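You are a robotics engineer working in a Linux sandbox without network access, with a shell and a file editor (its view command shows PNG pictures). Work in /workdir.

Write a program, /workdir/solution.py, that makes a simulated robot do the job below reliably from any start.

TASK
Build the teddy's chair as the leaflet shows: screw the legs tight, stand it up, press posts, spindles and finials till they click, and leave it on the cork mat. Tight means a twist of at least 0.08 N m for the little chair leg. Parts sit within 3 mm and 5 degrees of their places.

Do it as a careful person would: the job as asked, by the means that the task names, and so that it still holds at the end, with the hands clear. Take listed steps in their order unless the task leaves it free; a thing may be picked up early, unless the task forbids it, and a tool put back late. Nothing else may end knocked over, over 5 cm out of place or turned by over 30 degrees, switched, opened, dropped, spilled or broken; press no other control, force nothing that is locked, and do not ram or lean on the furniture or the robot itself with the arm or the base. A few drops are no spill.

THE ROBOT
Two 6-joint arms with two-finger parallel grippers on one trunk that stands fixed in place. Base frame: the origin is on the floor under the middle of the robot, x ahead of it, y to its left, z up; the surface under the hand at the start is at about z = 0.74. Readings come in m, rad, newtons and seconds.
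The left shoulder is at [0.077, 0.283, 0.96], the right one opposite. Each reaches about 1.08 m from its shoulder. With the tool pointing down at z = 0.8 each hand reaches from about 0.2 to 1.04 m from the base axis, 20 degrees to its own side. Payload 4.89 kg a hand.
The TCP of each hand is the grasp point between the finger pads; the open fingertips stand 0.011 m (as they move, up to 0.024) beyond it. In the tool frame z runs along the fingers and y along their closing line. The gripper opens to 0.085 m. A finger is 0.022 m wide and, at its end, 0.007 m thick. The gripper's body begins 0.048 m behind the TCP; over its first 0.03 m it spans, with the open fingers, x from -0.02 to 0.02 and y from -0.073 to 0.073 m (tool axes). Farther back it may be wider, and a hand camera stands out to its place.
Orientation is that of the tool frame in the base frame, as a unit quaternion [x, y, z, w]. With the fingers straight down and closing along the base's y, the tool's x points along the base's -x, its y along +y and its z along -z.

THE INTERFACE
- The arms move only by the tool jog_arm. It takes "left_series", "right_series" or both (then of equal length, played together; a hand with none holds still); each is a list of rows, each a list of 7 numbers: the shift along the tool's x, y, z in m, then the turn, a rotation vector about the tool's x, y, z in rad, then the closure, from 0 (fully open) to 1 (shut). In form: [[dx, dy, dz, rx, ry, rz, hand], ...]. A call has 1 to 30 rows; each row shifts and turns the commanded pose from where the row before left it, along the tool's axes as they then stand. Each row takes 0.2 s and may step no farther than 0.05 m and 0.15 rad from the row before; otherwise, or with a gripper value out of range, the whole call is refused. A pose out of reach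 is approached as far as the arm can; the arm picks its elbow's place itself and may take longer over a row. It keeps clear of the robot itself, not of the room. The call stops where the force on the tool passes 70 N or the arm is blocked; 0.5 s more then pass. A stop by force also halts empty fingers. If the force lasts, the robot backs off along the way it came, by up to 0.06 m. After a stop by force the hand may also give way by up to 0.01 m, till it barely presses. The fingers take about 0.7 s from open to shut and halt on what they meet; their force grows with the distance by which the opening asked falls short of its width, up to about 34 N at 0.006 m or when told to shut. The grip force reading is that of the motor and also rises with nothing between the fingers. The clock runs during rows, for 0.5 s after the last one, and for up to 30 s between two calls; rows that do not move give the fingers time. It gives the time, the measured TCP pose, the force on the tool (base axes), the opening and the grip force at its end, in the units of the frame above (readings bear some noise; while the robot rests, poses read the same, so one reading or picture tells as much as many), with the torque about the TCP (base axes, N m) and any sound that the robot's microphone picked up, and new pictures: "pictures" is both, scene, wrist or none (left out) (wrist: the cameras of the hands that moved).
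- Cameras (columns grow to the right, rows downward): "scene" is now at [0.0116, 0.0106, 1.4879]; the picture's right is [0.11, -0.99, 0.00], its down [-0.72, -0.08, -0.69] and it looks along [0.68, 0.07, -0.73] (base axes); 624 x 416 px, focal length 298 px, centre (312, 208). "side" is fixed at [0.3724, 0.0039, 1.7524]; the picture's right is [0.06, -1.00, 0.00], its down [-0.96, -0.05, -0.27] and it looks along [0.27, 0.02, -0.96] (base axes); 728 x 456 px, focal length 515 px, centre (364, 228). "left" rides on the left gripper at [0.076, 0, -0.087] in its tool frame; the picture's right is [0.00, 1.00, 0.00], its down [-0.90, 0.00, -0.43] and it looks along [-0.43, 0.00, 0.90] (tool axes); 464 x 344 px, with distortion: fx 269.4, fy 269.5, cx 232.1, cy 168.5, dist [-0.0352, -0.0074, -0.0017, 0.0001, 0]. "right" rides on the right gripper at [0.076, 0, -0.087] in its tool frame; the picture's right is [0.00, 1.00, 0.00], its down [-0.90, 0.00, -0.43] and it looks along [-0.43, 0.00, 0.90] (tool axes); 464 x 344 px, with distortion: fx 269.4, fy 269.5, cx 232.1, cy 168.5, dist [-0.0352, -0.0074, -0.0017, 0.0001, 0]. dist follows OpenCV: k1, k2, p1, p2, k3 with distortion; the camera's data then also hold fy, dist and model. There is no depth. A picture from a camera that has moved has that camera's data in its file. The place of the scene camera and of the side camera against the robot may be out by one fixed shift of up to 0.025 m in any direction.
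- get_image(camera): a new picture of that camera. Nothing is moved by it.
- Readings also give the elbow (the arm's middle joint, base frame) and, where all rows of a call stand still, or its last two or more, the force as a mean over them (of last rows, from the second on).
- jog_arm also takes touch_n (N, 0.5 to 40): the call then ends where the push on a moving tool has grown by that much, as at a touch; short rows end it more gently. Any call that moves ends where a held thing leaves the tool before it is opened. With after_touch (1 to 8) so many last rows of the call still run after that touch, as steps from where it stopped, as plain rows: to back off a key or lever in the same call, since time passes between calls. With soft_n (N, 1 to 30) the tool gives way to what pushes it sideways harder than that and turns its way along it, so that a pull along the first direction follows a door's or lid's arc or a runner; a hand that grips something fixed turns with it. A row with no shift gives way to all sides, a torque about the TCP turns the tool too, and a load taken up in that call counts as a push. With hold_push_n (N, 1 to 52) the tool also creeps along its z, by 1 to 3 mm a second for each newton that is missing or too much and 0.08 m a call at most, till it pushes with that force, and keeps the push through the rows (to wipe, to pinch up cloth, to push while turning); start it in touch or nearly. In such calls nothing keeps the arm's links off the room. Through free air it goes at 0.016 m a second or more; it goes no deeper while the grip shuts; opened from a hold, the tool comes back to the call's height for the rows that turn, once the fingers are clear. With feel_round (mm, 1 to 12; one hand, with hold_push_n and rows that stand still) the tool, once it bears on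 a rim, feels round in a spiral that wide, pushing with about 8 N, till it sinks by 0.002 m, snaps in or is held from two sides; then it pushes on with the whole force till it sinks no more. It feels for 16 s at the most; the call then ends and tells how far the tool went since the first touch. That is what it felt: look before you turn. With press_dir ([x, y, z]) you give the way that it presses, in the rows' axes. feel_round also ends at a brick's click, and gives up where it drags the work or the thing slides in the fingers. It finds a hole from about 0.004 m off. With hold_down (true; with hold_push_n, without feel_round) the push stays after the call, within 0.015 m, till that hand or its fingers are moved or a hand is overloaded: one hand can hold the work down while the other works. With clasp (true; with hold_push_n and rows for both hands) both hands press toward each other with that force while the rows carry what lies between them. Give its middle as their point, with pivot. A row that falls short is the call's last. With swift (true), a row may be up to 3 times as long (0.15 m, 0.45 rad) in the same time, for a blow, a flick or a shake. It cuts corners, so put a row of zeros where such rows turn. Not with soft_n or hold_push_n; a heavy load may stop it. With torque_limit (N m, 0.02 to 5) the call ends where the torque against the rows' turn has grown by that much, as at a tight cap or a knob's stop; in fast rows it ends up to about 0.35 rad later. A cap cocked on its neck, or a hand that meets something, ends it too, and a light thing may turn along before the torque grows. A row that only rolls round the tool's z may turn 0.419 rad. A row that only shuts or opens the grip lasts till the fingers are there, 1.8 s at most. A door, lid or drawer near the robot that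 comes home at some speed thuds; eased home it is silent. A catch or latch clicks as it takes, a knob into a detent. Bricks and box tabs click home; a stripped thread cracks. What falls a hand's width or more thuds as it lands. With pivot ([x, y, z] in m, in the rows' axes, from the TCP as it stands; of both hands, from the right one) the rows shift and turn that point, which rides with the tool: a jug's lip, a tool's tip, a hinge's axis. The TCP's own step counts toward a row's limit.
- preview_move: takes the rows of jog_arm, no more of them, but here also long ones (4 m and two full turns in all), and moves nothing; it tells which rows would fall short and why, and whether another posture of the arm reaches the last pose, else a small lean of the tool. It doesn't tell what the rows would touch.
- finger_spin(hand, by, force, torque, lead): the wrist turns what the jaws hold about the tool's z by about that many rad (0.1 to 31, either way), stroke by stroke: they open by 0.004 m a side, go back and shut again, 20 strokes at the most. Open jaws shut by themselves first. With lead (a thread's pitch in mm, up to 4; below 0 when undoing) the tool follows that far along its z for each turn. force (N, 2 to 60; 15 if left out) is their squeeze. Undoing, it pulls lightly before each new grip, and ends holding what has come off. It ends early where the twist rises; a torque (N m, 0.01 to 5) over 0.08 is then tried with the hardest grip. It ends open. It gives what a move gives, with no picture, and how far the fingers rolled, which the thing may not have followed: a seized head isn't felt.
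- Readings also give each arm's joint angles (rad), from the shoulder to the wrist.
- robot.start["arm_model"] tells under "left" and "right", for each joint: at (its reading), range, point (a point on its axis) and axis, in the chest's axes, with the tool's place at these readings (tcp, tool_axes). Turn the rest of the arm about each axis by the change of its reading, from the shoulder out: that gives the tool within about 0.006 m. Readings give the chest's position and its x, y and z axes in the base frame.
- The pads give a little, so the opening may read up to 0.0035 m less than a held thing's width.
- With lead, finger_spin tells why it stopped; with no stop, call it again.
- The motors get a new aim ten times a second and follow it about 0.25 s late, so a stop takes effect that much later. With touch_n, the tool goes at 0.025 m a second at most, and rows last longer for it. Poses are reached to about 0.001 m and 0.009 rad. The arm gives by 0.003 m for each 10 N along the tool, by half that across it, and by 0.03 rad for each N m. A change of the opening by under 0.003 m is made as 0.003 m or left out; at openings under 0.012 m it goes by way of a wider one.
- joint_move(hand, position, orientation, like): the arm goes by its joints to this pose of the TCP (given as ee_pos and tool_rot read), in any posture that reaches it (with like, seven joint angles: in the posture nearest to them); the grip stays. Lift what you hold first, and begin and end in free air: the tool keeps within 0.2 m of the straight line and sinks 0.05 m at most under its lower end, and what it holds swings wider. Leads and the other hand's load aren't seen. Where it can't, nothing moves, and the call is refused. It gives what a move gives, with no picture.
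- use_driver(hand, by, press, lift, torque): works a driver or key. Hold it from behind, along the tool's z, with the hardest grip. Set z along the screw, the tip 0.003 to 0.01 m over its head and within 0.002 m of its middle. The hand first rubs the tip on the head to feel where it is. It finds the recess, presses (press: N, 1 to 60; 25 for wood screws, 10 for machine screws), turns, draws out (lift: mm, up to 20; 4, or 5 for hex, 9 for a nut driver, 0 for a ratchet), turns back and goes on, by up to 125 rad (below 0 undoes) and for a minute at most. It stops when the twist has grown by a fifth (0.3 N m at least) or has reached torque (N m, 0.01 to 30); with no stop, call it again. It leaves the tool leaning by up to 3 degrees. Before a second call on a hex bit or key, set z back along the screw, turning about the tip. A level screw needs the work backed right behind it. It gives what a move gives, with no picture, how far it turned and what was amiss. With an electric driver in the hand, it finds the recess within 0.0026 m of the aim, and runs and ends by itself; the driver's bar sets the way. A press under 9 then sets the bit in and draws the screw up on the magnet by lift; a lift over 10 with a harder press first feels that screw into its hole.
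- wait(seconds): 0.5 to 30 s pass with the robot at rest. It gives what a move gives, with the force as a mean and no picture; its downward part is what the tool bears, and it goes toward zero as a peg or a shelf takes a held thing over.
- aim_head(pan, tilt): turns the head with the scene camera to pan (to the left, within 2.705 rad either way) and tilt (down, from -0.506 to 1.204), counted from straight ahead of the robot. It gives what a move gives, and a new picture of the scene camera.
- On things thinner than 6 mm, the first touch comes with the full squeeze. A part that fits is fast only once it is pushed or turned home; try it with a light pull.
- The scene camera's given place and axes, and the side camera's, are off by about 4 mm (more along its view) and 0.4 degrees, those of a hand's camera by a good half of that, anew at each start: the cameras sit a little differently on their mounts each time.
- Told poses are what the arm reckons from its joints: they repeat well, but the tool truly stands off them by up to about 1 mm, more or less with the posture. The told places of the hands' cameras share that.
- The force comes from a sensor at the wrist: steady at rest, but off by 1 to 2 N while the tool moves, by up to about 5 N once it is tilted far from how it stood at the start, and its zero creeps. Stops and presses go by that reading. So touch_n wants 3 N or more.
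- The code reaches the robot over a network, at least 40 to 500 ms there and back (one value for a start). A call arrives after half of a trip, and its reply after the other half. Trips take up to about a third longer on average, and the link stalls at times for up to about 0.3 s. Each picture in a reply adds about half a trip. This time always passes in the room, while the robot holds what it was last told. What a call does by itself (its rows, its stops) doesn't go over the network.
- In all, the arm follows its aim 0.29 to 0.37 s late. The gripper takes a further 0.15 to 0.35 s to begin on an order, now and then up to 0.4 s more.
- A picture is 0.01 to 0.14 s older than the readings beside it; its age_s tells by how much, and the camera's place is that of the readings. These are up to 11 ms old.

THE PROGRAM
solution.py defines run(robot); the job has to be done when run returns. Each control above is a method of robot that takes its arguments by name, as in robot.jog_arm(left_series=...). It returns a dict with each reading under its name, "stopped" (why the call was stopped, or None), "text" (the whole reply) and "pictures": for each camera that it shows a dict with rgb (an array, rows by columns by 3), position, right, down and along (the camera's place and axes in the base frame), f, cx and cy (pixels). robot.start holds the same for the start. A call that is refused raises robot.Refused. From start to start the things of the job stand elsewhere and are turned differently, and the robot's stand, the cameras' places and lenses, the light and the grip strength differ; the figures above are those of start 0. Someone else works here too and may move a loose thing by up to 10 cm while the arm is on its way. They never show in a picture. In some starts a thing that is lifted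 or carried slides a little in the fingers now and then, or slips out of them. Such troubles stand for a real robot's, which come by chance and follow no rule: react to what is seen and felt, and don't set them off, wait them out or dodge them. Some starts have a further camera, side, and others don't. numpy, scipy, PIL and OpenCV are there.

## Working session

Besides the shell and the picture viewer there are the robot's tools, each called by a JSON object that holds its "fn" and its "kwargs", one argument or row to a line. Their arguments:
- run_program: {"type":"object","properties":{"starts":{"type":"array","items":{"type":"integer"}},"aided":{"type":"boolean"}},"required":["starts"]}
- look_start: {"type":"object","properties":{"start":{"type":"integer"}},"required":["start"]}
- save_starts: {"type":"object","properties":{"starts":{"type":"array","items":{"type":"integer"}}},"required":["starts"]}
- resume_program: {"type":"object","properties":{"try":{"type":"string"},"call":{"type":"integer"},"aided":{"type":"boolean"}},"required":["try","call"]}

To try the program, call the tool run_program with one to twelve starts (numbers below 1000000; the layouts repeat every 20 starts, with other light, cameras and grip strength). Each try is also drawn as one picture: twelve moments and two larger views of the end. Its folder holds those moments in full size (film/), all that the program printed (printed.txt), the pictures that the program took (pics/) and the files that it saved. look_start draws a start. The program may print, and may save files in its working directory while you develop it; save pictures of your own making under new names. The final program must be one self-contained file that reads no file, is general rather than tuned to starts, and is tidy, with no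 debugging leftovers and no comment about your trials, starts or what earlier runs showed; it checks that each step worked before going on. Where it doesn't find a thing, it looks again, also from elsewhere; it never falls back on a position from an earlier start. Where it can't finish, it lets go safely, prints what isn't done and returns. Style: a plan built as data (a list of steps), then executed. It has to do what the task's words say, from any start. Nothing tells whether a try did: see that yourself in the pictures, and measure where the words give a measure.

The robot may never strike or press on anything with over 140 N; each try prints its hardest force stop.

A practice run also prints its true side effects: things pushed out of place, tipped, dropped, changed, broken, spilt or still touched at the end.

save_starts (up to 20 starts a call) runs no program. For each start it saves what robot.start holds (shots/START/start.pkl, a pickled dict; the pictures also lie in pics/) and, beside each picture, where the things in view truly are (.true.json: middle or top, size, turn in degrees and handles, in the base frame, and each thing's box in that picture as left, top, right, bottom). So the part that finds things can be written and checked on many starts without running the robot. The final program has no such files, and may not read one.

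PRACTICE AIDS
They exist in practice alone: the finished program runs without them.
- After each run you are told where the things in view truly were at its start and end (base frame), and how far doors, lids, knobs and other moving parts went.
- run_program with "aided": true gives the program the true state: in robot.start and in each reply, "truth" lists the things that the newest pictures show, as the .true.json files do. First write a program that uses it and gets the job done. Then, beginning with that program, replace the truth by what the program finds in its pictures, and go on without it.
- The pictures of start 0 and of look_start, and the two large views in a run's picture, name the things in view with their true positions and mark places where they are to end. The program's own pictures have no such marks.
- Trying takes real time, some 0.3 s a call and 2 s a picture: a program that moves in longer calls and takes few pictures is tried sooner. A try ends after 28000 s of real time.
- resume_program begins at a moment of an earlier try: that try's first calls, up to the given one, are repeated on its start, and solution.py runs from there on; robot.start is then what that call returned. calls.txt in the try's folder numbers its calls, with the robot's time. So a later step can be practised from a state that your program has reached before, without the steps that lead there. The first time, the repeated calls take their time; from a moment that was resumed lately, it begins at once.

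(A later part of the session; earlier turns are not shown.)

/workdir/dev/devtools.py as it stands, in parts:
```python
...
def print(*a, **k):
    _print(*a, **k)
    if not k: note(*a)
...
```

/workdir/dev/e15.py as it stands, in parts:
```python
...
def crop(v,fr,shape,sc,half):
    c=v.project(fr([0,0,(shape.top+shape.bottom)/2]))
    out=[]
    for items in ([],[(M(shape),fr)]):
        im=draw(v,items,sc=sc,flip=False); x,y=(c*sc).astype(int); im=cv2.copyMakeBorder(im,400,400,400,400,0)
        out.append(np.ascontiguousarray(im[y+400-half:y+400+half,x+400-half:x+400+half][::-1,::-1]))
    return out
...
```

{"fn": "run_program", "kwargs": {
  "starts": [81,82,83,84,85,86,87,88,89,90,91,92]
}}

```text
start 81: the program ran to its end; ended at 1101 s after 514 calls; force stops 0; side effects: none; picture: runs/058_start81/film.png
truly, at the start (base frame, m): cork mat top [0.69, -0.13, 0.744], turned -79.0 degrees; little chair seat middle [0.69, -0.13, 0.753], turned 101.0 degrees; armrest middle [0.765, 0.149, 0.773], turned -95.0 degrees; armrest middle [0.683, 0.244, 0.773], turned -5.0 degrees; top rail middle [0.63, -0.455, 0.777], turned -90.0 degrees; little chair leg middle [0.815, 0.268, 0.818], turned -95.0 degrees; little chair leg middle [0.81, 0.203, 0.818], turned -95.0 degrees; little chair leg middle [0.751, 0.274, 0.818], turned -95.0 degrees; little chair leg middle [0.745, 0.209, 0.818], turned -95.0 degrees; back post middle [0.81, -0.395, 0.824], turned -90.0 degrees; back post middle [0.81, -0.515, 0.824], turned -90.0 degrees; short arm post middle [0.695, -0.395, 0.789], turned -90.0 degrees; short arm post middle [0.695, -0.515, 0.789], turned -90.0 degrees; back spindle middle [0.753, -0.395, 0.821], turned -90.0 degrees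; back spindle middle [0.78, -0.455, 0.821], turned -90.0 degrees; back spindle middle [0.753, -0.515, 0.821], turned -90.0 degrees
truly, at the end (base frame, m): cork mat top [0.691, -0.13, 0.744], turned -79.0 degrees; little chair seat middle [0.682, -0.113, 0.878], turned 61.0 degrees; armrest middle [0.708, -0.051, 0.952], turned 61.0 degrees; armrest middle [0.644, -0.167, 0.952], turned 61.0 degrees; top rail middle [0.631, -0.084, 1.029], turned 61.0 degrees; little chair leg middle [0.669, -0.05, 0.811], turned -125.0 degrees; little chair leg middle [0.695, -0.175, 0.811], turned -128.0 degrees; little chair leg middle [0.622, -0.134, 0.811], turned -127.0 degrees; little chair leg middle [0.742, -0.091, 0.811], turned -124.0 degrees; back post middle [0.664, -0.027, 0.951], turned -119.0 degrees; back post middle [0.599, -0.142, 0.951], turned -119.0 degrees; short arm post middle [0.745, -0.072, 0.916], turned 151.0 degrees; short arm post middle [0.681, -0.187, 0.916], turned -29.0 degrees; back spindle middle [0.647, -0.056, 0.949], turned -29.0 degrees; back spindle middle [0.616, -0.112, 0.949], turned -29.0 degrees; back spindle middle [0.632, -0.084, 0.949], turned -28.0 degrees
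screw in part 3 (leg): the leg did not go in
The chair is built and stands on the mat.

start 82: the program ran to its end; ended at 1137 s after 521 calls; force stops 0; side effects: none; picture: runs/058_start82/film.png
truly, at the start (base frame, m): cork mat top [0.692, -0.154, 0.744], turned -91.0 degrees; little chair seat middle [0.692, -0.154, 0.753], turned 89.0 degrees; armrest middle [0.692, 0.119, 0.773], turned -92.0 degrees; armrest middle [0.605, 0.211, 0.773], turned -2.0 degrees; top rail middle [0.58, -0.455, 0.777], turned -90.0 degrees; little chair leg middle [0.736, 0.241, 0.818], turned -92.0 degrees; little chair leg middle [0.734, 0.176, 0.818], turned -92.0 degrees; little chair leg middle [0.671, 0.243, 0.818], turned -92.0 degrees; little chair leg middle [0.669, 0.178, 0.818], turned -92.0 degrees; back post middle [0.76, -0.395, 0.824], turned -90.0 degrees; back post middle [0.76, -0.515, 0.824], turned -90.0 degrees; short arm post middle [0.645, -0.395, 0.789], turned -90.0 degrees; short arm post middle [0.645, -0.515, 0.789], turned -90.0 degrees; back spindle middle [0.703, -0.395, 0.821], turned -90.0 degrees; back spindle middle [0.73, -0.455, 0.821], turned -90.0 degrees; back spindle middle [0.703, -0.515, 0.821], turned -90.0 degrees
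truly, at the end (base frame, m): cork mat top [0.694, -0.154, 0.744], turned -91.0 degrees; little chair seat middle [0.68, -0.126, 0.878], turned 54.0 degrees; armrest middle [0.714, -0.07, 0.952], turned 53.0 degrees; armrest middle [0.636, -0.176, 0.952], turned 53.0 degrees; top rail middle [0.634, -0.091, 1.029], turned 54.0 degrees; little chair leg middle [0.675, -0.063, 0.811], turned -136.0 degrees; little chair leg middle [0.686, -0.19, 0.811], turned -136.0 degrees; little chair leg middle [0.618, -0.14, 0.811], turned -133.0 degrees; little chair leg middle [0.743, -0.113, 0.811], turned -135.0 degrees; back post middle [0.673, -0.039, 0.951], turned -125.0 degrees; back post middle [0.595, -0.145, 0.951], turned -127.0 degrees; short arm post middle [0.748, -0.094, 0.916], turned 144.0 degrees; short arm post middle [0.669, -0.2, 0.916], turned -37.0 degrees; back spindle middle [0.653, -0.066, 0.949], turned -36.0 degrees; back spindle middle [0.615, -0.118, 0.949], turned -36.0 degrees; back spindle middle [0.634, -0.092, 0.949], turned -37.0 degrees
The chair is built and stands on the mat.

start 83: the program ran to its end; ended at 1103 s after 544 calls; force stops 0; side effects: none; picture: runs/058_start83/film.png
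truly, at the start (base frame, m): cork mat top [0.656, 0.018, 0.744], turned -77.0 degrees; little chair seat middle [0.656, 0.018, 0.753], turned 103.0 degrees; armrest middle [0.759, 0.29, 0.773], turned -64.0 degrees; armrest middle [0.64, 0.33, 0.773], turned 26.0 degrees; top rail middle [0.58, -0.305, 0.777], turned -90.0 degrees; little chair leg middle [0.741, 0.418, 0.818], turned -64.0 degrees; little chair leg middle [0.769, 0.36, 0.818], turned -64.0 degrees; little chair leg middle [0.682, 0.39, 0.818], turned -64.0 degrees; little chair leg middle [0.711, 0.331, 0.818], turned -64.0 degrees; back post middle [0.76, -0.245, 0.824], turned -90.0 degrees; back post middle [0.76, -0.365, 0.824], turned -90.0 degrees; short arm post middle [0.645, -0.245, 0.789], turned -90.0 degrees; short arm post middle [0.645, -0.365, 0.789], turned -90.0 degrees; back spindle middle [0.703, -0.245, 0.821], turned -90.0 degrees; back spindle middle [0.73, -0.305, 0.821], turned -90.0 degrees; back spindle middle [0.703, -0.365, 0.821], turned -90.0 degrees
truly, at the end (base frame, m): cork mat top [0.658, 0.018, 0.744], turned -77.0 degrees; little chair seat middle [0.656, 0.02, 0.878], turned 95.0 degrees; armrest middle [0.643, 0.085, 0.952], turned 95.0 degrees; armrest middle [0.655, -0.047, 0.952], turned 96.0 degrees; top rail middle [0.598, 0.014, 1.029], turned 95.0 degrees; little chair leg middle [0.609, 0.064, 0.811], turned -92.0 degrees; little chair leg middle [0.702, -0.024, 0.811], turned -91.0 degrees; little chair leg middle [0.618, -0.032, 0.811], turned -91.0 degrees; little chair leg middle [0.693, 0.072, 0.811], turned -91.0 degrees; back post middle [0.592, 0.08, 0.951], turned -84.0 degrees; back post middle [0.604, -0.051, 0.951], turned -85.0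 degrees; short arm post middle [0.684, 0.089, 0.916], turned -174.0 degrees; short arm post middle [0.697, -0.043, 0.916], turned 5.0 degrees; back spindle middle [0.595, 0.046, 0.949], turned 5.0 degrees; back spindle middle [0.601, -0.017, 0.949], turned 5.0 degrees; back spindle middle [0.598, 0.014, 0.949], turned 6.0 degrees
The chair is built and stands on the mat.

start 84: the program ran to its end; ended at 1262 s after 571 calls; force stops 0; side effects: none; picture: runs/058_start84/film.png
truly, at the start (base frame, m): cork mat top [0.757, -0.058, 0.744], turned -112.0 degrees; little chair seat middle [0.757, -0.058, 0.753], turned 68.0 degrees; armrest middle [0.759, 0.193, 0.773], turned -85.0 degrees; armrest middle [0.661, 0.272, 0.773], turned 5.0 degrees; top rail middle [0.63, -0.405, 0.777], turned -90.0 degrees; little chair leg middle [0.787, 0.319, 0.818], turned -85.0 degrees; little chair leg middle [0.793, 0.254, 0.818], turned -85.0 degrees; little chair leg middle [0.722, 0.313, 0.818], turned -85.0 degrees; little chair leg middle [0.728, 0.248, 0.818], turned -85.0 degrees; back post middle [0.81, -0.345, 0.824], turned -90.0 degrees; back post middle [0.81, -0.465, 0.824], turned -90.0 degrees; short arm post middle [0.695, -0.345, 0.789], turned -90.0 degrees; short arm post middle [0.695, -0.465, 0.789], turned -90.0 degrees; back spindle middle [0.753, -0.345, 0.821], turned -90.0 degrees; back spindle middle [0.78, -0.405, 0.821], turned -90.0 degrees; back spindle middle [0.753, -0.465, 0.821], turned -90.0 degrees
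truly, at the end (base frame, m): cork mat top [0.759, -0.058, 0.744], turned -112.0 degrees; little chair seat middle [0.759, -0.037, 0.878], turned 58.0 degrees; armrest middle [0.788, 0.023, 0.952], turned 59.0 degrees; armrest middle [0.719, -0.09, 0.952], turned 58.0 degrees; top rail middle [0.71, -0.007, 1.029], turned 58.0 degrees; little chair leg middle [0.748, 0.026, 0.811], turned -128.0 degrees; little chair leg middle [0.769, -0.1, 0.811], turned -132.0 degrees; little chair leg middle [0.698, -0.056, 0.811], turned -131.0 degrees; little chair leg middle [0.82, -0.019, 0.811], turned -131.0 degrees; back post middle [0.744, 0.049, 0.951], turned -121.0 degrees; back post middle [0.675, -0.063, 0.951], turned -122.0 degrees; short arm post middle [0.823, 0.0, 0.916], turned 149.0 degrees; short arm post middle [0.754, -0.112, 0.916], turned -32.0 degrees; back spindle middle [0.726, 0.02, 0.949], turned -32.0 degrees; back spindle middle [0.693, -0.034, 0.949], turned -32.0 degrees; back spindle middle [0.709, -0.007, 0.949], turned -32.0 degrees
screw in part 2 (leg): the leg did not go in
screw in part 3 (leg): the leg did not go in
The chair is built and stands on the mat.

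start 85: the program ran to its end; ended at 1140 s after 521 calls; force stops 0; side effects: none; picture: runs/058_start85/film.png
truly, at the start (base frame, m): cork mat top [0.766, 0.034, 0.744], turned -111.0 degrees; little chair seat middle [0.766, 0.034, 0.753], turned 69.0 degrees; armrest middle [0.769, 0.294, 0.773], turned -74.0 degrees; armrest middle [0.659, 0.354, 0.773], turned 16.0 degrees; top rail middle [0.63, -0.305, 0.777], turned -90.0 degrees; little chair leg middle [0.774, 0.423, 0.818], turned -74.0 degrees; little chair leg middle [0.792, 0.361, 0.818], turned -74.0 degrees; little chair leg middle [0.712, 0.405, 0.818], turned -74.0 degrees; little chair leg middle [0.729, 0.343, 0.818], turned -74.0 degrees; back post middle [0.81, -0.245, 0.824], turned -90.0 degrees; back post middle [0.81, -0.365, 0.824], turned -90.0 degrees; short arm post middle [0.695, -0.245, 0.789], turned -90.0 degrees; short arm post middle [0.695, -0.365, 0.789], turned -90.0 degrees; back spindle middle [0.753, -0.245, 0.821], turned -90.0 degrees; back spindle middle [0.78, -0.305, 0.821], turned -90.0 degrees; back spindle middle [0.753, -0.365, 0.821], turned -90.0 degrees
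truly, at the end (base frame, m): cork mat top [0.768, 0.034, 0.744], turned -111.0 degrees; little chair seat middle [0.743, 0.009, 0.878], turned 68.0 degrees; armrest middle [0.762, 0.073, 0.952], turned 68.0 degrees; armrest middle [0.713, -0.05, 0.952], turned 68.0 degrees; top rail middle [0.69, 0.03, 1.029], turned 68.0 degrees; little chair leg middle [0.722, 0.069, 0.811], turned -120.0 degrees; little chair leg middle [0.765, -0.051, 0.811], turned -122.0 degrees; little chair leg middle [0.687, -0.02, 0.811], turned -119.0 degrees; little chair leg middle [0.8, 0.038, 0.811], turned -119.0 degrees; back post middle [0.714, 0.092, 0.951], turned -112.0 degrees; back post middle [0.665, -0.03, 0.951], turned -112.0 degrees; short arm post middle [0.801, 0.057, 0.916], turned 158.0 degrees; short arm post middle [0.751, -0.065, 0.916], turned -22.0 degrees; back spindle middle [0.702, 0.06, 0.949], turned -22.0 degrees; back spindle middle [0.678, 0.001, 0.949], turned -22.0 degrees; back spindle middle [0.69, 0.031, 0.949], turned -22.0 degrees
The chair is built and stands on the mat.

start 86: the program ran to its end; ended at 1334 s after 534 calls; force stops 0; side effects: none; picture: runs/058_start86/film.png
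truly, at the start (base frame, m): cork mat top [0.664, -0.036, 0.744], turned -106.0 degrees; little chair seat middle [0.664, -0.036, 0.753], turned 74.0 degrees; armrest middle [0.739, 0.224, 0.773], turned -92.0 degrees; armrest middle [0.653, 0.316, 0.773], turned -2.0 degrees; top rail middle [0.58, -0.355, 0.777], turned -90.0 degrees; little chair leg middle [0.784, 0.346, 0.818], turned -92.0 degrees; little chair leg middle [0.782, 0.281, 0.818], turned -92.0 degrees; little chair leg middle [0.719, 0.348, 0.818], turned -92.0 degrees; little chair leg middle [0.717, 0.283, 0.818], turned -92.0 degrees; back post middle [0.76, -0.295, 0.824], turned -90.0 degrees; back post middle [0.76, -0.415, 0.824], turned -90.0 degrees; short arm post middle [0.645, -0.295, 0.789], turned -90.0 degrees; short arm post middle [0.645, -0.415, 0.789], turned -90.0 degrees; back spindle middle [0.703, -0.295, 0.821], turned -90.0 degrees; back spindle middle [0.73, -0.355, 0.821], turned -90.0 degrees; back spindle middle [0.703, -0.415, 0.821], turned -90.0 degrees
truly, at the end (base frame, m): cork mat top [0.666, -0.036, 0.744], turned -107.0 degrees; little chair seat middle [0.666, -0.04, 0.878], turned 75.0 degrees; armrest middle [0.676, 0.026, 0.952], turned 76.0 degrees; armrest middle [0.644, -0.102, 0.952], turned 76.0 degrees; top rail middle [0.609, -0.026, 1.029], turned 75.0 degrees; little chair leg middle [0.638, 0.017, 0.811], turned -112.0 degrees; little chair leg middle [0.695, -0.097, 0.811], turned -111.0 degrees; little chair leg middle [0.613, -0.076, 0.811], turned -112.0 degrees; little chair leg middle [0.719, -0.004, 0.811], turned -106.0 degrees; back post middle [0.627, 0.038, 0.951], turned -104.0 degrees; back post middle [0.593, -0.09,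 0.951], turned -105.0 degrees; short arm post middle [0.717, 0.015, 0.916], turned 165.0 degrees; short arm post middle [0.683, -0.113, 0.916], turned -15.0 degrees; back spindle middle [0.618, 0.005, 0.949], turned -14.0 degrees; back spindle middle [0.602, -0.057, 0.949], turned -14.0 degrees; back spindle middle [0.61, -0.026, 0.949], turned -14.0 degrees
The chair is built and stands on the mat.

start 87: the program ran to its end; ended at 1160 s after 534 calls; force stops 0; side effects: none; picture: runs/058_start87/film.png
truly, at the start (base frame, m): cork mat top [0.76, -0.009, 0.744], turned -109.0 degrees; little chair seat middle [0.76, -0.009, 0.753], turned 71.0 degrees; armrest middle [0.802, 0.271, 0.773], turned -94.0 degrees; armrest middle [0.718, 0.365, 0.773], turned -4.0 degrees; top rail middle [0.68, -0.305, 0.777], turned -90.0 degrees; little chair leg middle [0.85, 0.391, 0.818], turned -94.0 degrees; little chair leg middle [0.845, 0.326, 0.818], turned -94.0 degrees; little chair leg middle [0.785, 0.396, 0.818], turned -94.0 degrees; little chair leg middle [0.781, 0.331, 0.818], turned -94.0 degrees; back post middle [0.86, -0.245, 0.824], turned -90.0 degrees; back post middle [0.86, -0.365, 0.824], turned -90.0 degrees; short arm post middle [0.745, -0.245, 0.789], turned -90.0 degrees; short arm post middle [0.745, -0.365, 0.789], turned -90.0 degrees; back spindle middle [0.803, -0.245, 0.821], turned -90.0 degrees; back spindle middle [0.83, -0.305, 0.821], turned -90.0 degrees; back spindle middle [0.803, -0.365, 0.821], turned -90.0 degrees
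truly, at the end (base frame, m): cork mat top [0.762, -0.009, 0.744], turned -109.0 degrees; little chair seat middle [0.758, -0.028, 0.878], turned 64.0 degrees; armrest middle [0.782, 0.035, 0.952], turned 64.0 degrees; armrest middle [0.723, -0.084, 0.952], turned 64.0 degrees; top rail middle [0.705, -0.003, 1.029], turned 64.0 degrees; little chair leg middle [0.742, 0.034, 0.811], turned -123.0 degrees; little chair leg middle [0.775, -0.089, 0.811], turned -125.0 degrees; little chair leg middle [0.7, -0.053, 0.811], turned -124.0 degrees; little chair leg middle [0.817, -0.003, 0.811], turned -126.0 degrees; back post middle [0.735, 0.057, 0.951], turned -115.0 degrees; back post middle [0.677, -0.062, 0.951], turned -116.0 degrees; short arm post middle [0.819, 0.016, 0.916], turned 155.0 degrees; short arm post middle [0.761, -0.102, 0.916], turned -26.0 degrees; back spindle middle [0.72, 0.026, 0.949], turned -26.0 degrees; back spindle middle [0.692, -0.031, 0.949], turned -26.0 degrees; back spindle middle [0.706, -0.002, 0.949], turned -26.0 degrees
screw in part 1 (leg): the leg did not go in
The chair is built and stands on the mat.

start 88: the program ran to its end; ended at 1125 s after 528 calls; force stops 0; side effects: none; picture: runs/058_start88/film.png
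truly, at the start (base frame, m): cork mat top [0.744, -0.089, 0.744], turned -73.0 degrees; little chair seat middle [0.744, -0.089, 0.753], turned 107.0 degrees; armrest middle [0.778, 0.192, 0.773], turned -98.0 degrees; armrest middle [0.7, 0.292, 0.773], turned -8.0 degrees; top rail middle [0.63, -0.405, 0.777], turned -90.0 degrees; little chair leg middle [0.834, 0.309, 0.818], turned -98.0 degrees; little chair leg middle [0.825, 0.244, 0.818], turned -98.0 degrees; little chair leg middle [0.769, 0.317, 0.818], turned -98.0 degrees; little chair leg middle [0.761, 0.253, 0.818], turned -98.0 degrees; back post middle [0.81, -0.345, 0.824], turned -90.0 degrees; back post middle [0.81, -0.465, 0.824], turned -90.0 degrees; short arm post middle [0.695, -0.345, 0.789], turned -90.0 degrees; short arm post middle [0.695, -0.465, 0.789], turned -90.0 degrees; back spindle middle [0.753, -0.345, 0.821], turned -90.0 degrees; back spindle middle [0.78, -0.405, 0.821], turned -90.0 degrees; back spindle middle [0.753, -0.465, 0.821], turned -90.0 degrees
truly, at the end (base frame, m): cork mat top [0.746, -0.088, 0.744], turned -73.0 degrees; little chair seat middle [0.737, -0.069, 0.878], turned 54.0 degrees; armrest middle [0.77, -0.011, 0.952], turned 54.0 degrees; armrest middle [0.694, -0.118, 0.952], turned 54.0 degrees; top rail middle [0.69, -0.035, 1.029], turned 54.0 degrees; little chair leg middle [0.731, -0.005, 0.811], turned -134.0 degrees; little chair leg middle [0.743, -0.132, 0.811], turned -133.0 degrees; little chair leg middle [0.675, -0.083, 0.811], turned -134.0 degrees; little chair leg middle [0.799, -0.054, 0.811], turned -133.0 degrees; back post middle [0.728, 0.019, 0.951], turned -125.0 degrees; back post middle [0.651, -0.088, 0.951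], turned -126.0 degrees; short arm post middle [0.804, -0.036, 0.916], turned 144.0 degrees; short arm post middle [0.727, -0.143, 0.916], turned -36.0 degrees; back spindle middle [0.709, -0.009, 0.949], turned -35.0 degrees; back spindle middle [0.671, -0.061, 0.949], turned -36.0 degrees; back spindle middle [0.69, -0.035, 0.949], turned -36.0 degrees
The chair is built and stands on the mat.

start 89: the program ran to its end; ended at 2352 s after 866 calls; force stops 0; side effects: none; picture: runs/058_start89/film.png
truly, at the start (base frame, m): cork mat top [0.708, -0.089, 0.744], turned -76.0 degrees; little chair seat middle [0.708, -0.089, 0.753], turned 104.0 degrees; armrest middle [0.801, 0.18, 0.773], turned -78.0 degrees; armrest middle [0.695, 0.247, 0.773], turned 12.0 degrees; top rail middle [0.63, -0.405, 0.777], turned -90.0 degrees; little chair leg middle [0.814, 0.308, 0.818], turned -78.0 degrees; little chair leg middle [0.828, 0.245, 0.818], turned -78.0 degrees; little chair leg middle [0.751, 0.295, 0.818], turned -78.0 degrees; little chair leg middle [0.764, 0.231, 0.818], turned -78.0 degrees; back post middle [0.81, -0.345, 0.824], turned -90.0 degrees; back post middle [0.81, -0.465, 0.824], turned -90.0 degrees; short arm post middle [0.695, -0.345, 0.789], turned -90.0 degrees; short arm post middle [0.695, -0.465, 0.789], turned -90.0 degrees; back spindle middle [0.753, -0.345, 0.821], turned -90.0 degrees; back spindle middle [0.78, -0.405, 0.821], turned -90.0 degrees; back spindle middle [0.753, -0.465, 0.821], turned -90.0 degrees
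truly, at the end (base frame, m): cork mat top [0.71, -0.089, 0.744], turned -76.0 degrees; little chair seat middle [0.703, -0.071, 0.878], turned 76.0 degrees; armrest middle [0.713, -0.005, 0.952], turned 75.0 degrees; armrest middle [0.68, -0.133, 0.952], turned 76.0 degrees; top rail middle [0.647, -0.056, 1.029], turned 75.0 degrees; little chair leg middle [0.674, -0.014, 0.811], turned -113.0 degrees; little chair leg middle [0.732, -0.128, 0.811], turned -107.0 degrees; little chair leg middle [0.651, -0.107, 0.811], turned -108.0 degrees; little chair leg middle [0.756, -0.035, 0.811], turned -113.0 degrees; back post middle [0.663, 0.008, 0.951], turned -104.0 degrees; back post middle [0.631, -0.12, 0.951], turned -105.0 degrees; short arm post middle [0.754, -0.015, 0.916], turned 165.0 degrees; short arm post middle [0.721, -0.143, 0.916], turned -15.0 degrees; back spindle middle [0.655, -0.025, 0.949], turned -15.0 degrees; back spindle middle [0.647, -0.056, 0.949], turned 118.0 degrees; back spindle middle [0.639, -0.087, 0.949], turned -153.0 degrees
press in part 13 (spindle): the spindle is not to be found
press in part 13 (spindle): the right arm does not get to [ 0.921 -0.07   0.853]: out of reach
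The chair is built and stands on the mat.

start 90: the program ran to its end; ended at 1415 s after 544 calls; force stops 0; side effects: none; picture: runs/058_start90/film.png
truly, at the start (base frame, m): cork mat top [0.743, -0.044, 0.744], turned -90.0 degrees; little chair seat middle [0.743, -0.044, 0.753], turned 90.0 degrees; armrest middle [0.825, 0.232, 0.773], turned -83.0 degrees; armrest middle [0.724, 0.308, 0.773], turned 7.0 degrees; top rail middle [0.68, -0.355, 0.777], turned -90.0 degrees; little chair leg middle [0.848, 0.359, 0.818], turned -83.0 degrees; little chair leg middle [0.857, 0.295, 0.818], turned -83.0 degrees; little chair leg middle [0.784, 0.351, 0.818], turned -83.0 degrees; little chair leg middle [0.792, 0.286, 0.818], turned -83.0 degrees; back post middle [0.86, -0.295, 0.824], turned -90.0 degrees; back post middle [0.86, -0.415, 0.824], turned -90.0 degrees; short arm post middle [0.745, -0.295, 0.789], turned -90.0 degrees; short arm post middle [0.745, -0.415, 0.789], turned -90.0 degrees; back spindle middle [0.803, -0.295, 0.821], turned -90.0 degrees; back spindle middle [0.83, -0.355, 0.821], turned -90.0 degrees; back spindle middle [0.803, -0.415, 0.821], turned -90.0 degrees
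truly, at the end (base frame, m): cork mat top [0.746, -0.044, 0.744], turned -90.0 degrees; little chair seat middle [0.745, -0.031, 0.878], turned 70.0 degrees; armrest middle [0.762, 0.033, 0.952], turned 70.0 degrees; armrest middle [0.715, -0.09, 0.952], turned 70.0 degrees; top rail middle [0.69, -0.011, 1.029], turned 70.0 degrees; little chair leg middle [0.722, 0.028, 0.811], turned -118.0 degrees; little chair leg middle [0.767, -0.091, 0.811], turned -119.0 degrees; little chair leg middle [0.689, -0.062, 0.811], turned -116.0 degrees; little chair leg middle [0.801, -0.001, 0.811], turned -119.0 degrees; back post middle [0.713, 0.051, 0.951], turned -110.0 degrees; back post middle [0.667, -0.073, 0.951], turned -110.0 degrees; short arm post middle [0.8, 0.019, 0.916], turned 160.0 degrees; short arm post middle [0.755, -0.105, 0.916], turned -21.0 degrees; back spindle middle [0.701, 0.019, 0.949], turned -20.0 degrees; back spindle middle [0.679, -0.041, 0.949], turned -20.0 degrees; back spindle middle [0.69, -0.011, 0.949], turned -20.0 degrees
The chair is built and stands on the mat.

start 91: the program ran to its end; ended at 1242 s after 534 calls; force stops 0; side effects: none; picture: runs/058_start91/film.png
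truly, at the start (base frame, m): cork mat top [0.66, -0.006, 0.744], turned -111.0 degrees; little chair seat middle [0.66, -0.006, 0.753], turned 69.0 degrees; armrest middle [0.751, 0.299, 0.773], turned -80.0 degrees; armrest middle [0.647, 0.37, 0.773], turned 10.0 degrees; top rail middle [0.58, -0.305, 0.777], turned -90.0 degrees; little chair leg middle [0.769, 0.427, 0.818], turned -80.0 degrees; little chair leg middle [0.78, 0.363, 0.818], turned -80.0 degrees; little chair leg middle [0.705, 0.416, 0.818], turned -80.0 degrees; little chair leg middle [0.716, 0.352, 0.818], turned -80.0 degrees; back post middle [0.76, -0.245, 0.824], turned -90.0 degrees; back post middle [0.76, -0.365, 0.824], turned -90.0 degrees; short arm post middle [0.645, -0.245, 0.789], turned -90.0 degrees; short arm post middle [0.645, -0.365, 0.789], turned -90.0 degrees; back spindle middle [0.703, -0.245, 0.821], turned -90.0 degrees; back spindle middle [0.73, -0.305, 0.821], turned -90.0 degrees; back spindle middle [0.703, -0.365, 0.821], turned -90.0 degrees
truly, at the end (base frame, m): cork mat top [0.662, -0.006, 0.744], turned -111.0 degrees; little chair seat middle [0.665, -0.008, 0.878], turned 70.0 degrees; armrest middle [0.681, 0.057, 0.952], turned 70.0 degrees; armrest middle [0.636, -0.067, 0.952], turned 70.0 degrees; top rail middle [0.61, 0.013, 1.029], turned 70.0 degrees; little chair leg middle [0.641, 0.052, 0.811], turned -118.0 degrees; little chair leg middle [0.688, -0.067, 0.811], turned -118.0 degrees; little chair leg middle [0.609, -0.038, 0.811], turned -118.0 degrees; little chair leg middle [0.72, 0.023, 0.811], turned -118.0 degrees; back post middle [0.633, 0.074, 0.951], turned -110.0 degrees; back post middle [0.587, -0.05, 0.951],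 turned -110.0 degrees; short arm post middle [0.72, 0.042, 0.916], turned 160.0 degrees; short arm post middle [0.675, -0.082, 0.916], turned -20.0 degrees; back spindle middle [0.621, 0.042, 0.949], turned -20.0 degrees; back spindle middle [0.599, -0.018, 0.949], turned -20.0 degrees; back spindle middle [0.61, 0.012, 0.949], turned -20.0 degrees
screw in part 1 (leg): the leg did not go in
screw in part 2 (leg): the leg did not go in
The chair is built and stands on the mat.

start 92: the program ran to its end; ended at 1404 s after 568 calls; force stops 0; side effects: none; picture: runs/058_start92/film.png
truly, at the start (base frame, m): cork mat top [0.644, 0.027, 0.744], turned -107.0 degrees; little chair seat middle [0.644, 0.027, 0.753], turned 73.0 degrees; armrest middle [0.754, 0.288, 0.773], turned -69.0 degrees; armrest middle [0.639, 0.339, 0.773], turned 21.0 degrees; top rail middle [0.58, -0.305, 0.777], turned -90.0 degrees; little chair leg middle [0.748, 0.418, 0.818], turned -69.0 degrees; little chair leg middle [0.771, 0.357, 0.818], turned -69.0 degrees; little chair leg middle [0.687, 0.395, 0.818], turned -69.0 degrees; little chair leg middle [0.71, 0.334, 0.818], turned -69.0 degrees; back post middle [0.76, -0.245, 0.824], turned -90.0 degrees; back post middle [0.76, -0.365, 0.824], turned -90.0 degrees; short arm post middle [0.645, -0.245, 0.789], turned -90.0 degrees; short arm post middle [0.645, -0.365, 0.789], turned -90.0 degrees; back spindle middle [0.703, -0.245, 0.821], turned -90.0 degrees; back spindle middle [0.73, -0.305, 0.821], turned -90.0 degrees; back spindle middle [0.703, -0.365, 0.821], turned -90.0 degrees
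truly, at the end (base frame, m): cork mat top [0.646, 0.027, 0.744], turned -107.0 degrees; little chair seat middle [0.647, 0.03, 0.878], turned 75.0 degrees; armrest middle [0.658, 0.096, 0.952], turned 75.0 degrees; armrest middle [0.624, -0.032, 0.952], turned 74.0 degrees; top rail middle [0.591, 0.045, 1.029], turned 75.0 degrees; little chair leg middle [0.62, 0.087, 0.811], turned -112.0 degrees; little chair leg middle [0.675, -0.027, 0.811], turned -114.0 degrees; little chair leg middle [0.594, -0.005, 0.811], turned -118.0 degrees; little chair leg middle [0.701, 0.065, 0.811], turned -117.0 degrees; back post middle [0.609, 0.109, 0.951], turned -105.0 degrees; back post middle [0.574, -0.018, 0.951], turned -106.0 degrees; short arm post middle [0.699, 0.084, 0.916], turned 164.0 degrees; short arm post middle [0.663, -0.043, 0.916], turned -15.0 degrees; back spindle middle [0.6, 0.076, 0.949], turned -15.0 degrees; back spindle middle [0.583, 0.015, 0.949], turned -15.0 degrees; back spindle middle [0.591, 0.045, 0.949], turned -16.0 degrees
press in part 15 (finial): the hand did not get a good hold of the finial
The chair is built and stands on the mat.
```

```bash
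cd /workdir && md5sum solution.py tmp/clean_058.py runs/058_start92/solution.py && python3 - <<'EOF'
import glob,os,json
import numpy as np
from PIL import Image, ImageDraw
M=Image.new('RGB',(6*300,2*330))
for k,s in enumerate(range(81,93)):
    f=sorted(glob.glob(f'runs/058_start{s}/film/*.png'))[-1]
    im=Image.open(f).convert('RGB'); W,H=im.size
    c=im.crop((int(W*0.37),int(H*0.17),int(W*0.63),int(H*0.6))).resize((300,330),Image.LANCZOS)
    ImageDraw.Draw(c).text((5,5),str(s),fill=(255,255,0)); M.paste(c,(k%6*300,k//6*330))
M.save('tmp/ends058.png'); print(W,H)
EOF
ls runs/058_start89/pics/*.png | xargs -n1 basename | sed 's/.png//' | sort -n | awk -F_ '$1>420' | tr '\n' ' '
```

```text
4a2639f537b045d81bf64a2e4234d369  solution.py
4a2639f537b045d81bf64a2e4234d369  tmp/clean_058.py
4a2639f537b045d81bf64a2e4234d369  runs/058_start92/solution.py
640 400
448_right 457_right 472_right 474_right 476_right 479_left 481_left 483_left 485_left 487_left 489_left 492_right 494_right 496_right 499_right 501_right 503_right 505_right 507_right 515_right 518_left 520_left 522_left 524_left 526_left 528_left 531_right 534_right 536_right 538_right 540_right 542_right 544_right 546_right 554_right 557_left 559_left 561_left 563_left 565_left 567_left 570_right 572_right 574_right 576_right 578_right 581_right 583_right 585_right 593_right 596_left 598_left 600_left 602_left 604_left 606_left 609_right 611_right 613_right 615_right 617_right 619_right 622_right 624_right 626_right 628_right 642_left 644_left 656_left 667_right 669_right 671_right 674_right 676_right 679_left 681_left 683_left 685_left 687_left 689_left 692_right 694_right 696_right 698_right 700_right 702_right 704_right 707_right 710_right 712_right 714_right 716_right 718_right 720_right 726_right 729_left 731_left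 733_left 735_left 737_left 739_left 743_right 745_right 747_right 749_right 751_right 753_right 756_right 758_right 765_right 768_left 770_left 772_left 774_left 776_left 778_left 781_right 783_right 785_right 787_right 789_right 791_right 794_right 797_right 810_right 813_left 815_left 817_left 819_left 821_left 823_left 826_right 828_right 830_right 832_right 834_right 836_right 839_right 842_right 853_right 865_right 867_right 869_right 877_right 888_left 894_left 908_left 915_left 925_left 928_right 930_right 
```

View /workdir/tmp/ends058.png

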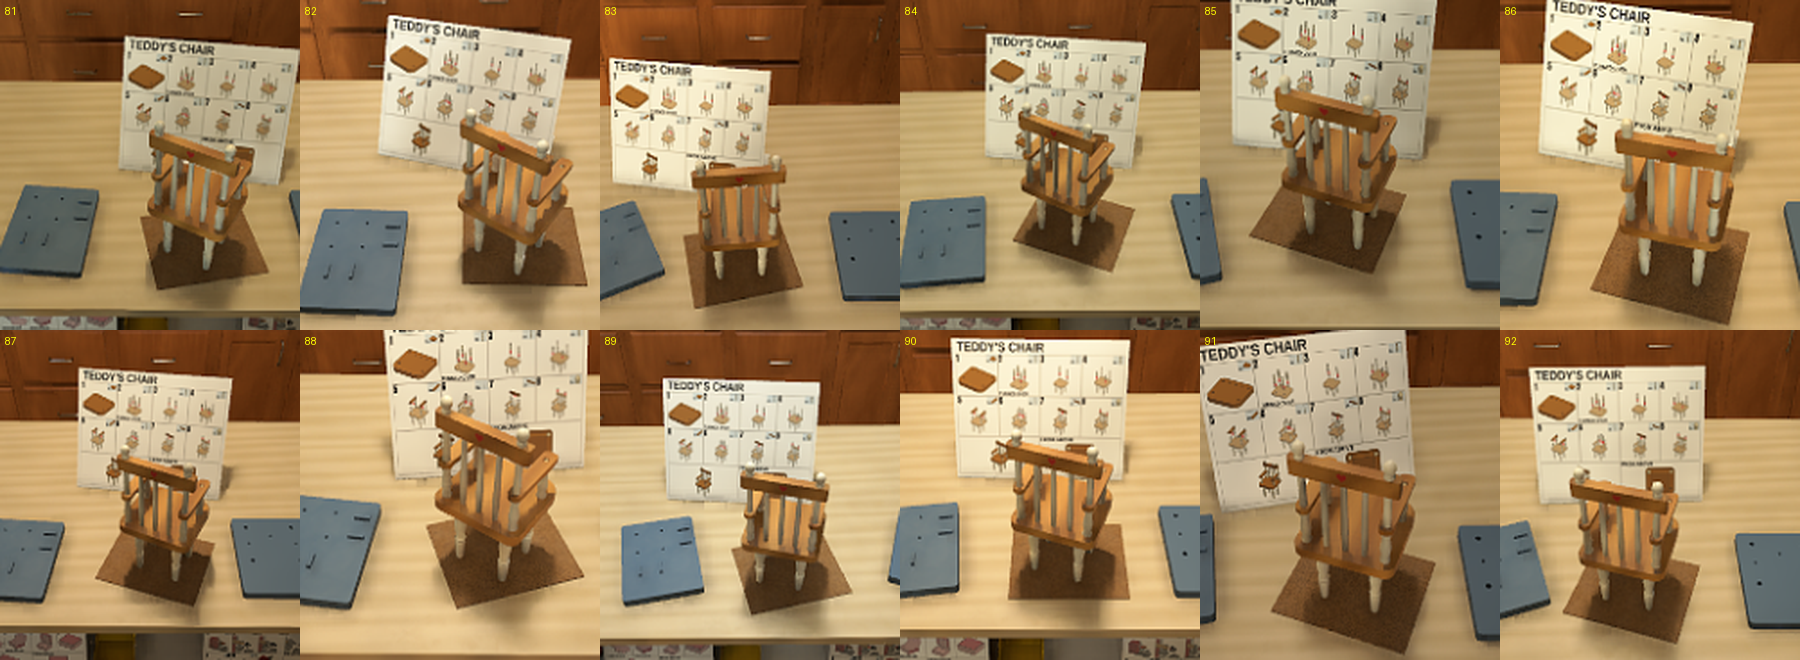

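```bash
cd /workdir && md5sum solution.py tmp/clean_058.py && python3 dev/lint.py solution.py; wc -l solution.py; ls runs | tail -14; echo; cat runs/058_start89/printed.txt | head -80
```

```text
4a2639f537b045d81bf64a2e4234d369  solution.py
4a2639f537b045d81bf64a2e4234d369  tmp/clean_058.py
unknown attributes set()
2515 solution.py
056_start80
057_start69
058_start81
058_start82
058_start83
058_start84
058_start85
058_start86
058_start87
058_start88
058_start89
058_start90
058_start91
058_start92

press in part 13 (spindle): the spindle is not to be found
press in part 13 (spindle): the right arm does not get to [ 0.921 -0.07   0.853]: out of reach
The chair is built and stands on the mat.
```

```bash
cd /workdir && ls runs/058_start89/pics | grep png | tr '\n' ' ' | fold -w 200; echo; cat tmp/sheet.py
```

```text
000_left.png 000_right.png 000_scene.png 000_side.png 003_scene.png 006_right.png 009_right.png 011_right.png 014_right.png 016_right.png 019_right.png 022_right.png 026_left.png 029_left.png 031_left
.png 034_left.png 037_left.png 039_left.png 042_left.png 044_left.png 054_left.png 093_left.png 100_left.png 145_left.png 153_left.png 190_left.png 197_left.png 246_right.png 248_right.png 250_right.p
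ng 275_right.png 277_right.png 279_right.png 281_right.png 289_right.png 305_right.png 311_right.png 326_right.png 332_right.png 343_right.png 350_right.png 363_left.png 371_left.png 375_left.png 402_
left.png 409_left.png 414_left.png 448_right.png 457_right.png 472_right.png 474_right.png 476_right.png 479_left.png 481_left.png 483_left.png 485_left.png 487_left.png 489_left.png 492_right.png 494
_right.png 496_right.png 499_right.png 501_right.png 503_right.png 505_right.png 507_right.png 515_right.png 518_left.png 520_left.png 522_left.png 524_left.png 526_left.png 528_left.png 531_right.png
 534_right.png 536_right.png 538_right.png 540_right.png 542_right.png 544_right.png 546_right.png 554_right.png 557_left.png 559_left.png 561_left.png 563_left.png 565_left.png 567_left.png 570_right
.png 572_right.png 574_right.png 576_right.png 578_right.png 581_right.png 583_right.png 585_right.png 593_right.png 596_left.png 598_left.png 600_left.png 602_left.png 604_left.png 606_left.png 609_r
ight.png 611_right.png 613_right.png 615_right.png 617_right.png 619_right.png 622_right.png 624_right.png 626_right.png 628_right.png 642_left.png 644_left.png 656_left.png 667_right.png 669_right.pn
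g 671_right.png 674_right.png 676_right.png 679_left.png 681_left.png 683_left.png 685_left.png 687_left.png 689_left.png 692_right.png 694_right.png 696_right.png 698_right.png 700_right.png 702_righ
t.png 704_right.png 707_right.png 710_right.png 712_right.png 714_right.png 716_right.png 718_right.png 720_right.png 726_right.png 729_left.png 731_left.png 733_left.png 735_left.png 737_left.png 739
_left.png 743_right.png 745_right.png 747_right.png 749_right.png 751_right.png 753_right.png 756_right.png 758_right.png 765_right.png 768_left.png 770_left.png 772_left.png 774_left.png 776_left.png
 778_left.png 781_right.png 783_right.png 785_right.png 787_right.png 789_right.png 791_right.png 794_right.png 797_right.png 810_right.png 813_left.png 815_left.png 817_left.png 819_left.png 821_left
.png 823_left.png 826_right.png 828_right.png 830_right.png 832_right.png 834_right.png 836_right.png 839_right.png 842_right.png 853_right.png 865_right.png 867_right.png 869_right.png 877_right.png 
888_left.png 894_left.png 908_left.png 915_left.png 925_left.png 928_right.png 930_right.png 
import sys,glob,os
from PIL import Image, ImageDraw
run,lo,hi,out=sys.argv[1],int(sys.argv[2]),int(sys.argv[3]),sys.argv[4]
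side=sys.argv[5] if sys.argv[5:] else ''
fs=[f for f in sorted(glob.glob(f'runs/{run}/pics/*{side}.png'),key=lambda f:int(os.path.basename(f).split('_')[0])) if lo<=int(os.path.basename(f).split('_')[0])<=hi]
w,h=348,258; c=5
M=Image.new('RGB',(c*w,(len(fs)+c-1)//c*h))
for k,f in enumerate(fs):
    i=Image.open(f).convert('RGB').resize((w,h),Image.LANCZOS); ImageDraw.Draw(i).text((5,5),os.path.basename(f),fill=(255,255,0)); M.paste(i,(k%c*w,k//c*h))
M.save(out); print(len(fs))
```

```bash
cd /workdir && python3 tmp/sheet.py 058_start89 326 508 tmp/b.png right; python3 tmp/sheet.py 058_start89 363 490 tmp/b2.png left; sed -n 395,480p runs/058_start89/calls.txt | cut -c1-200; ls runs/058_start89/film
```

```text
17
12
395 876.4 s jog_arm
396 877.5 s jog_arm
397 881.5 s jog_arm
398 885.1 s jog_arm
399 886.0 s jog_arm
400 887.2 s jog_arm
401 891.8 s jog_arm
402 892.7 s jog_arm
403 893.7 s jog_arm
404 895.7 s jog_arm
405 897.5 s jog_arm
406 904.3 s jog_arm
407 905.3 s jog_arm
408 906.3 s jog_arm
409 907.6 s jog_arm
410 912.6 s jog_arm
411 913.5 s jog_arm
412 914.5 s jog_arm
413 918.0 s jog_arm
414 920.0 s jog_arm
415 922.0 s jog_arm
416 923.3 s jog_arm
417 924.3 s jog_arm
418 925.3 s jog_arm
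419 926.6 s jog_arm
420 928.2 s jog_arm
421 932.8 s jog_arm
422 933.7 s jog_arm
423 936.5 s jog_arm
424 937.4 s jog_arm
425 940.5 s jog_arm
426 941.5 s jog_arm
427 945.9 s jog_arm
428 949.7 s jog_arm
429 951.5 s jog_arm
430 954.1 s jog_arm
431 955.1 s jog_arm
432 958.2 s jog_arm
433 960.0 s jog_arm
434 961.6 s jog_arm
435 962.6 s jog_arm
436 964.9 s jog_arm
437 965.9 s jog_arm
438 967.7 s jog_arm
439 968.6 s jog_arm
440 970.8 s jog_arm
441 974.6 s jog_arm
442 975.6 s jog_arm
443 978.3 s jog_arm
444 979.2 s jog_arm
445 981.7 s jog_arm
446 982.7 s jog_arm
447 984.4 s jog_arm
448 985.4 s jog_arm
449 987.4 s jog_arm
450 988.3 s jog_arm
451 991.0 s jog_arm
452 992.0 s jog_arm
453 1021.4 s jog_arm
454 1022.4 s jog_arm
455 1028.5 s jog_arm
456 1029.5 s jog_arm
457 1066.3 s jog_arm
458 1069.5 s jog_arm
459 1073.8 s jog_arm
460 1078.6 s jog_arm
461 1081.8 s jog_arm
462 1086.4 s jog_arm
463 1087.3 s jog_arm
464 1090.9 s jog_arm
465 1094.7 s jog_arm
466 1095.7 s jog_arm
467 1098.3 s jog_arm
468 1099.3 s jog_arm
469 1102.0 s jog_arm
470 1103.8 s jog_arm
471 1105.4 s jog_arm
472 1106.4 s jog_arm
473 1108.8 s jog_arm
474 1109.8 s jog_arm
475 1111.6 s jog_arm
476 1112.5 s jog_arm
477 1115.5 s jog_arm
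478 1120.1 s jog_arm
479 1121.9 s jog_arm
480 1124.5 s jog_arm
00_0s.png
01_69s.png
02_127s.png
03_213s.png
04_338s.png
05_519s.png
06_713s.png
07_933s.png
08_1211s.png
09_1532s.png
10_1894s.png
11_2352s.png
```

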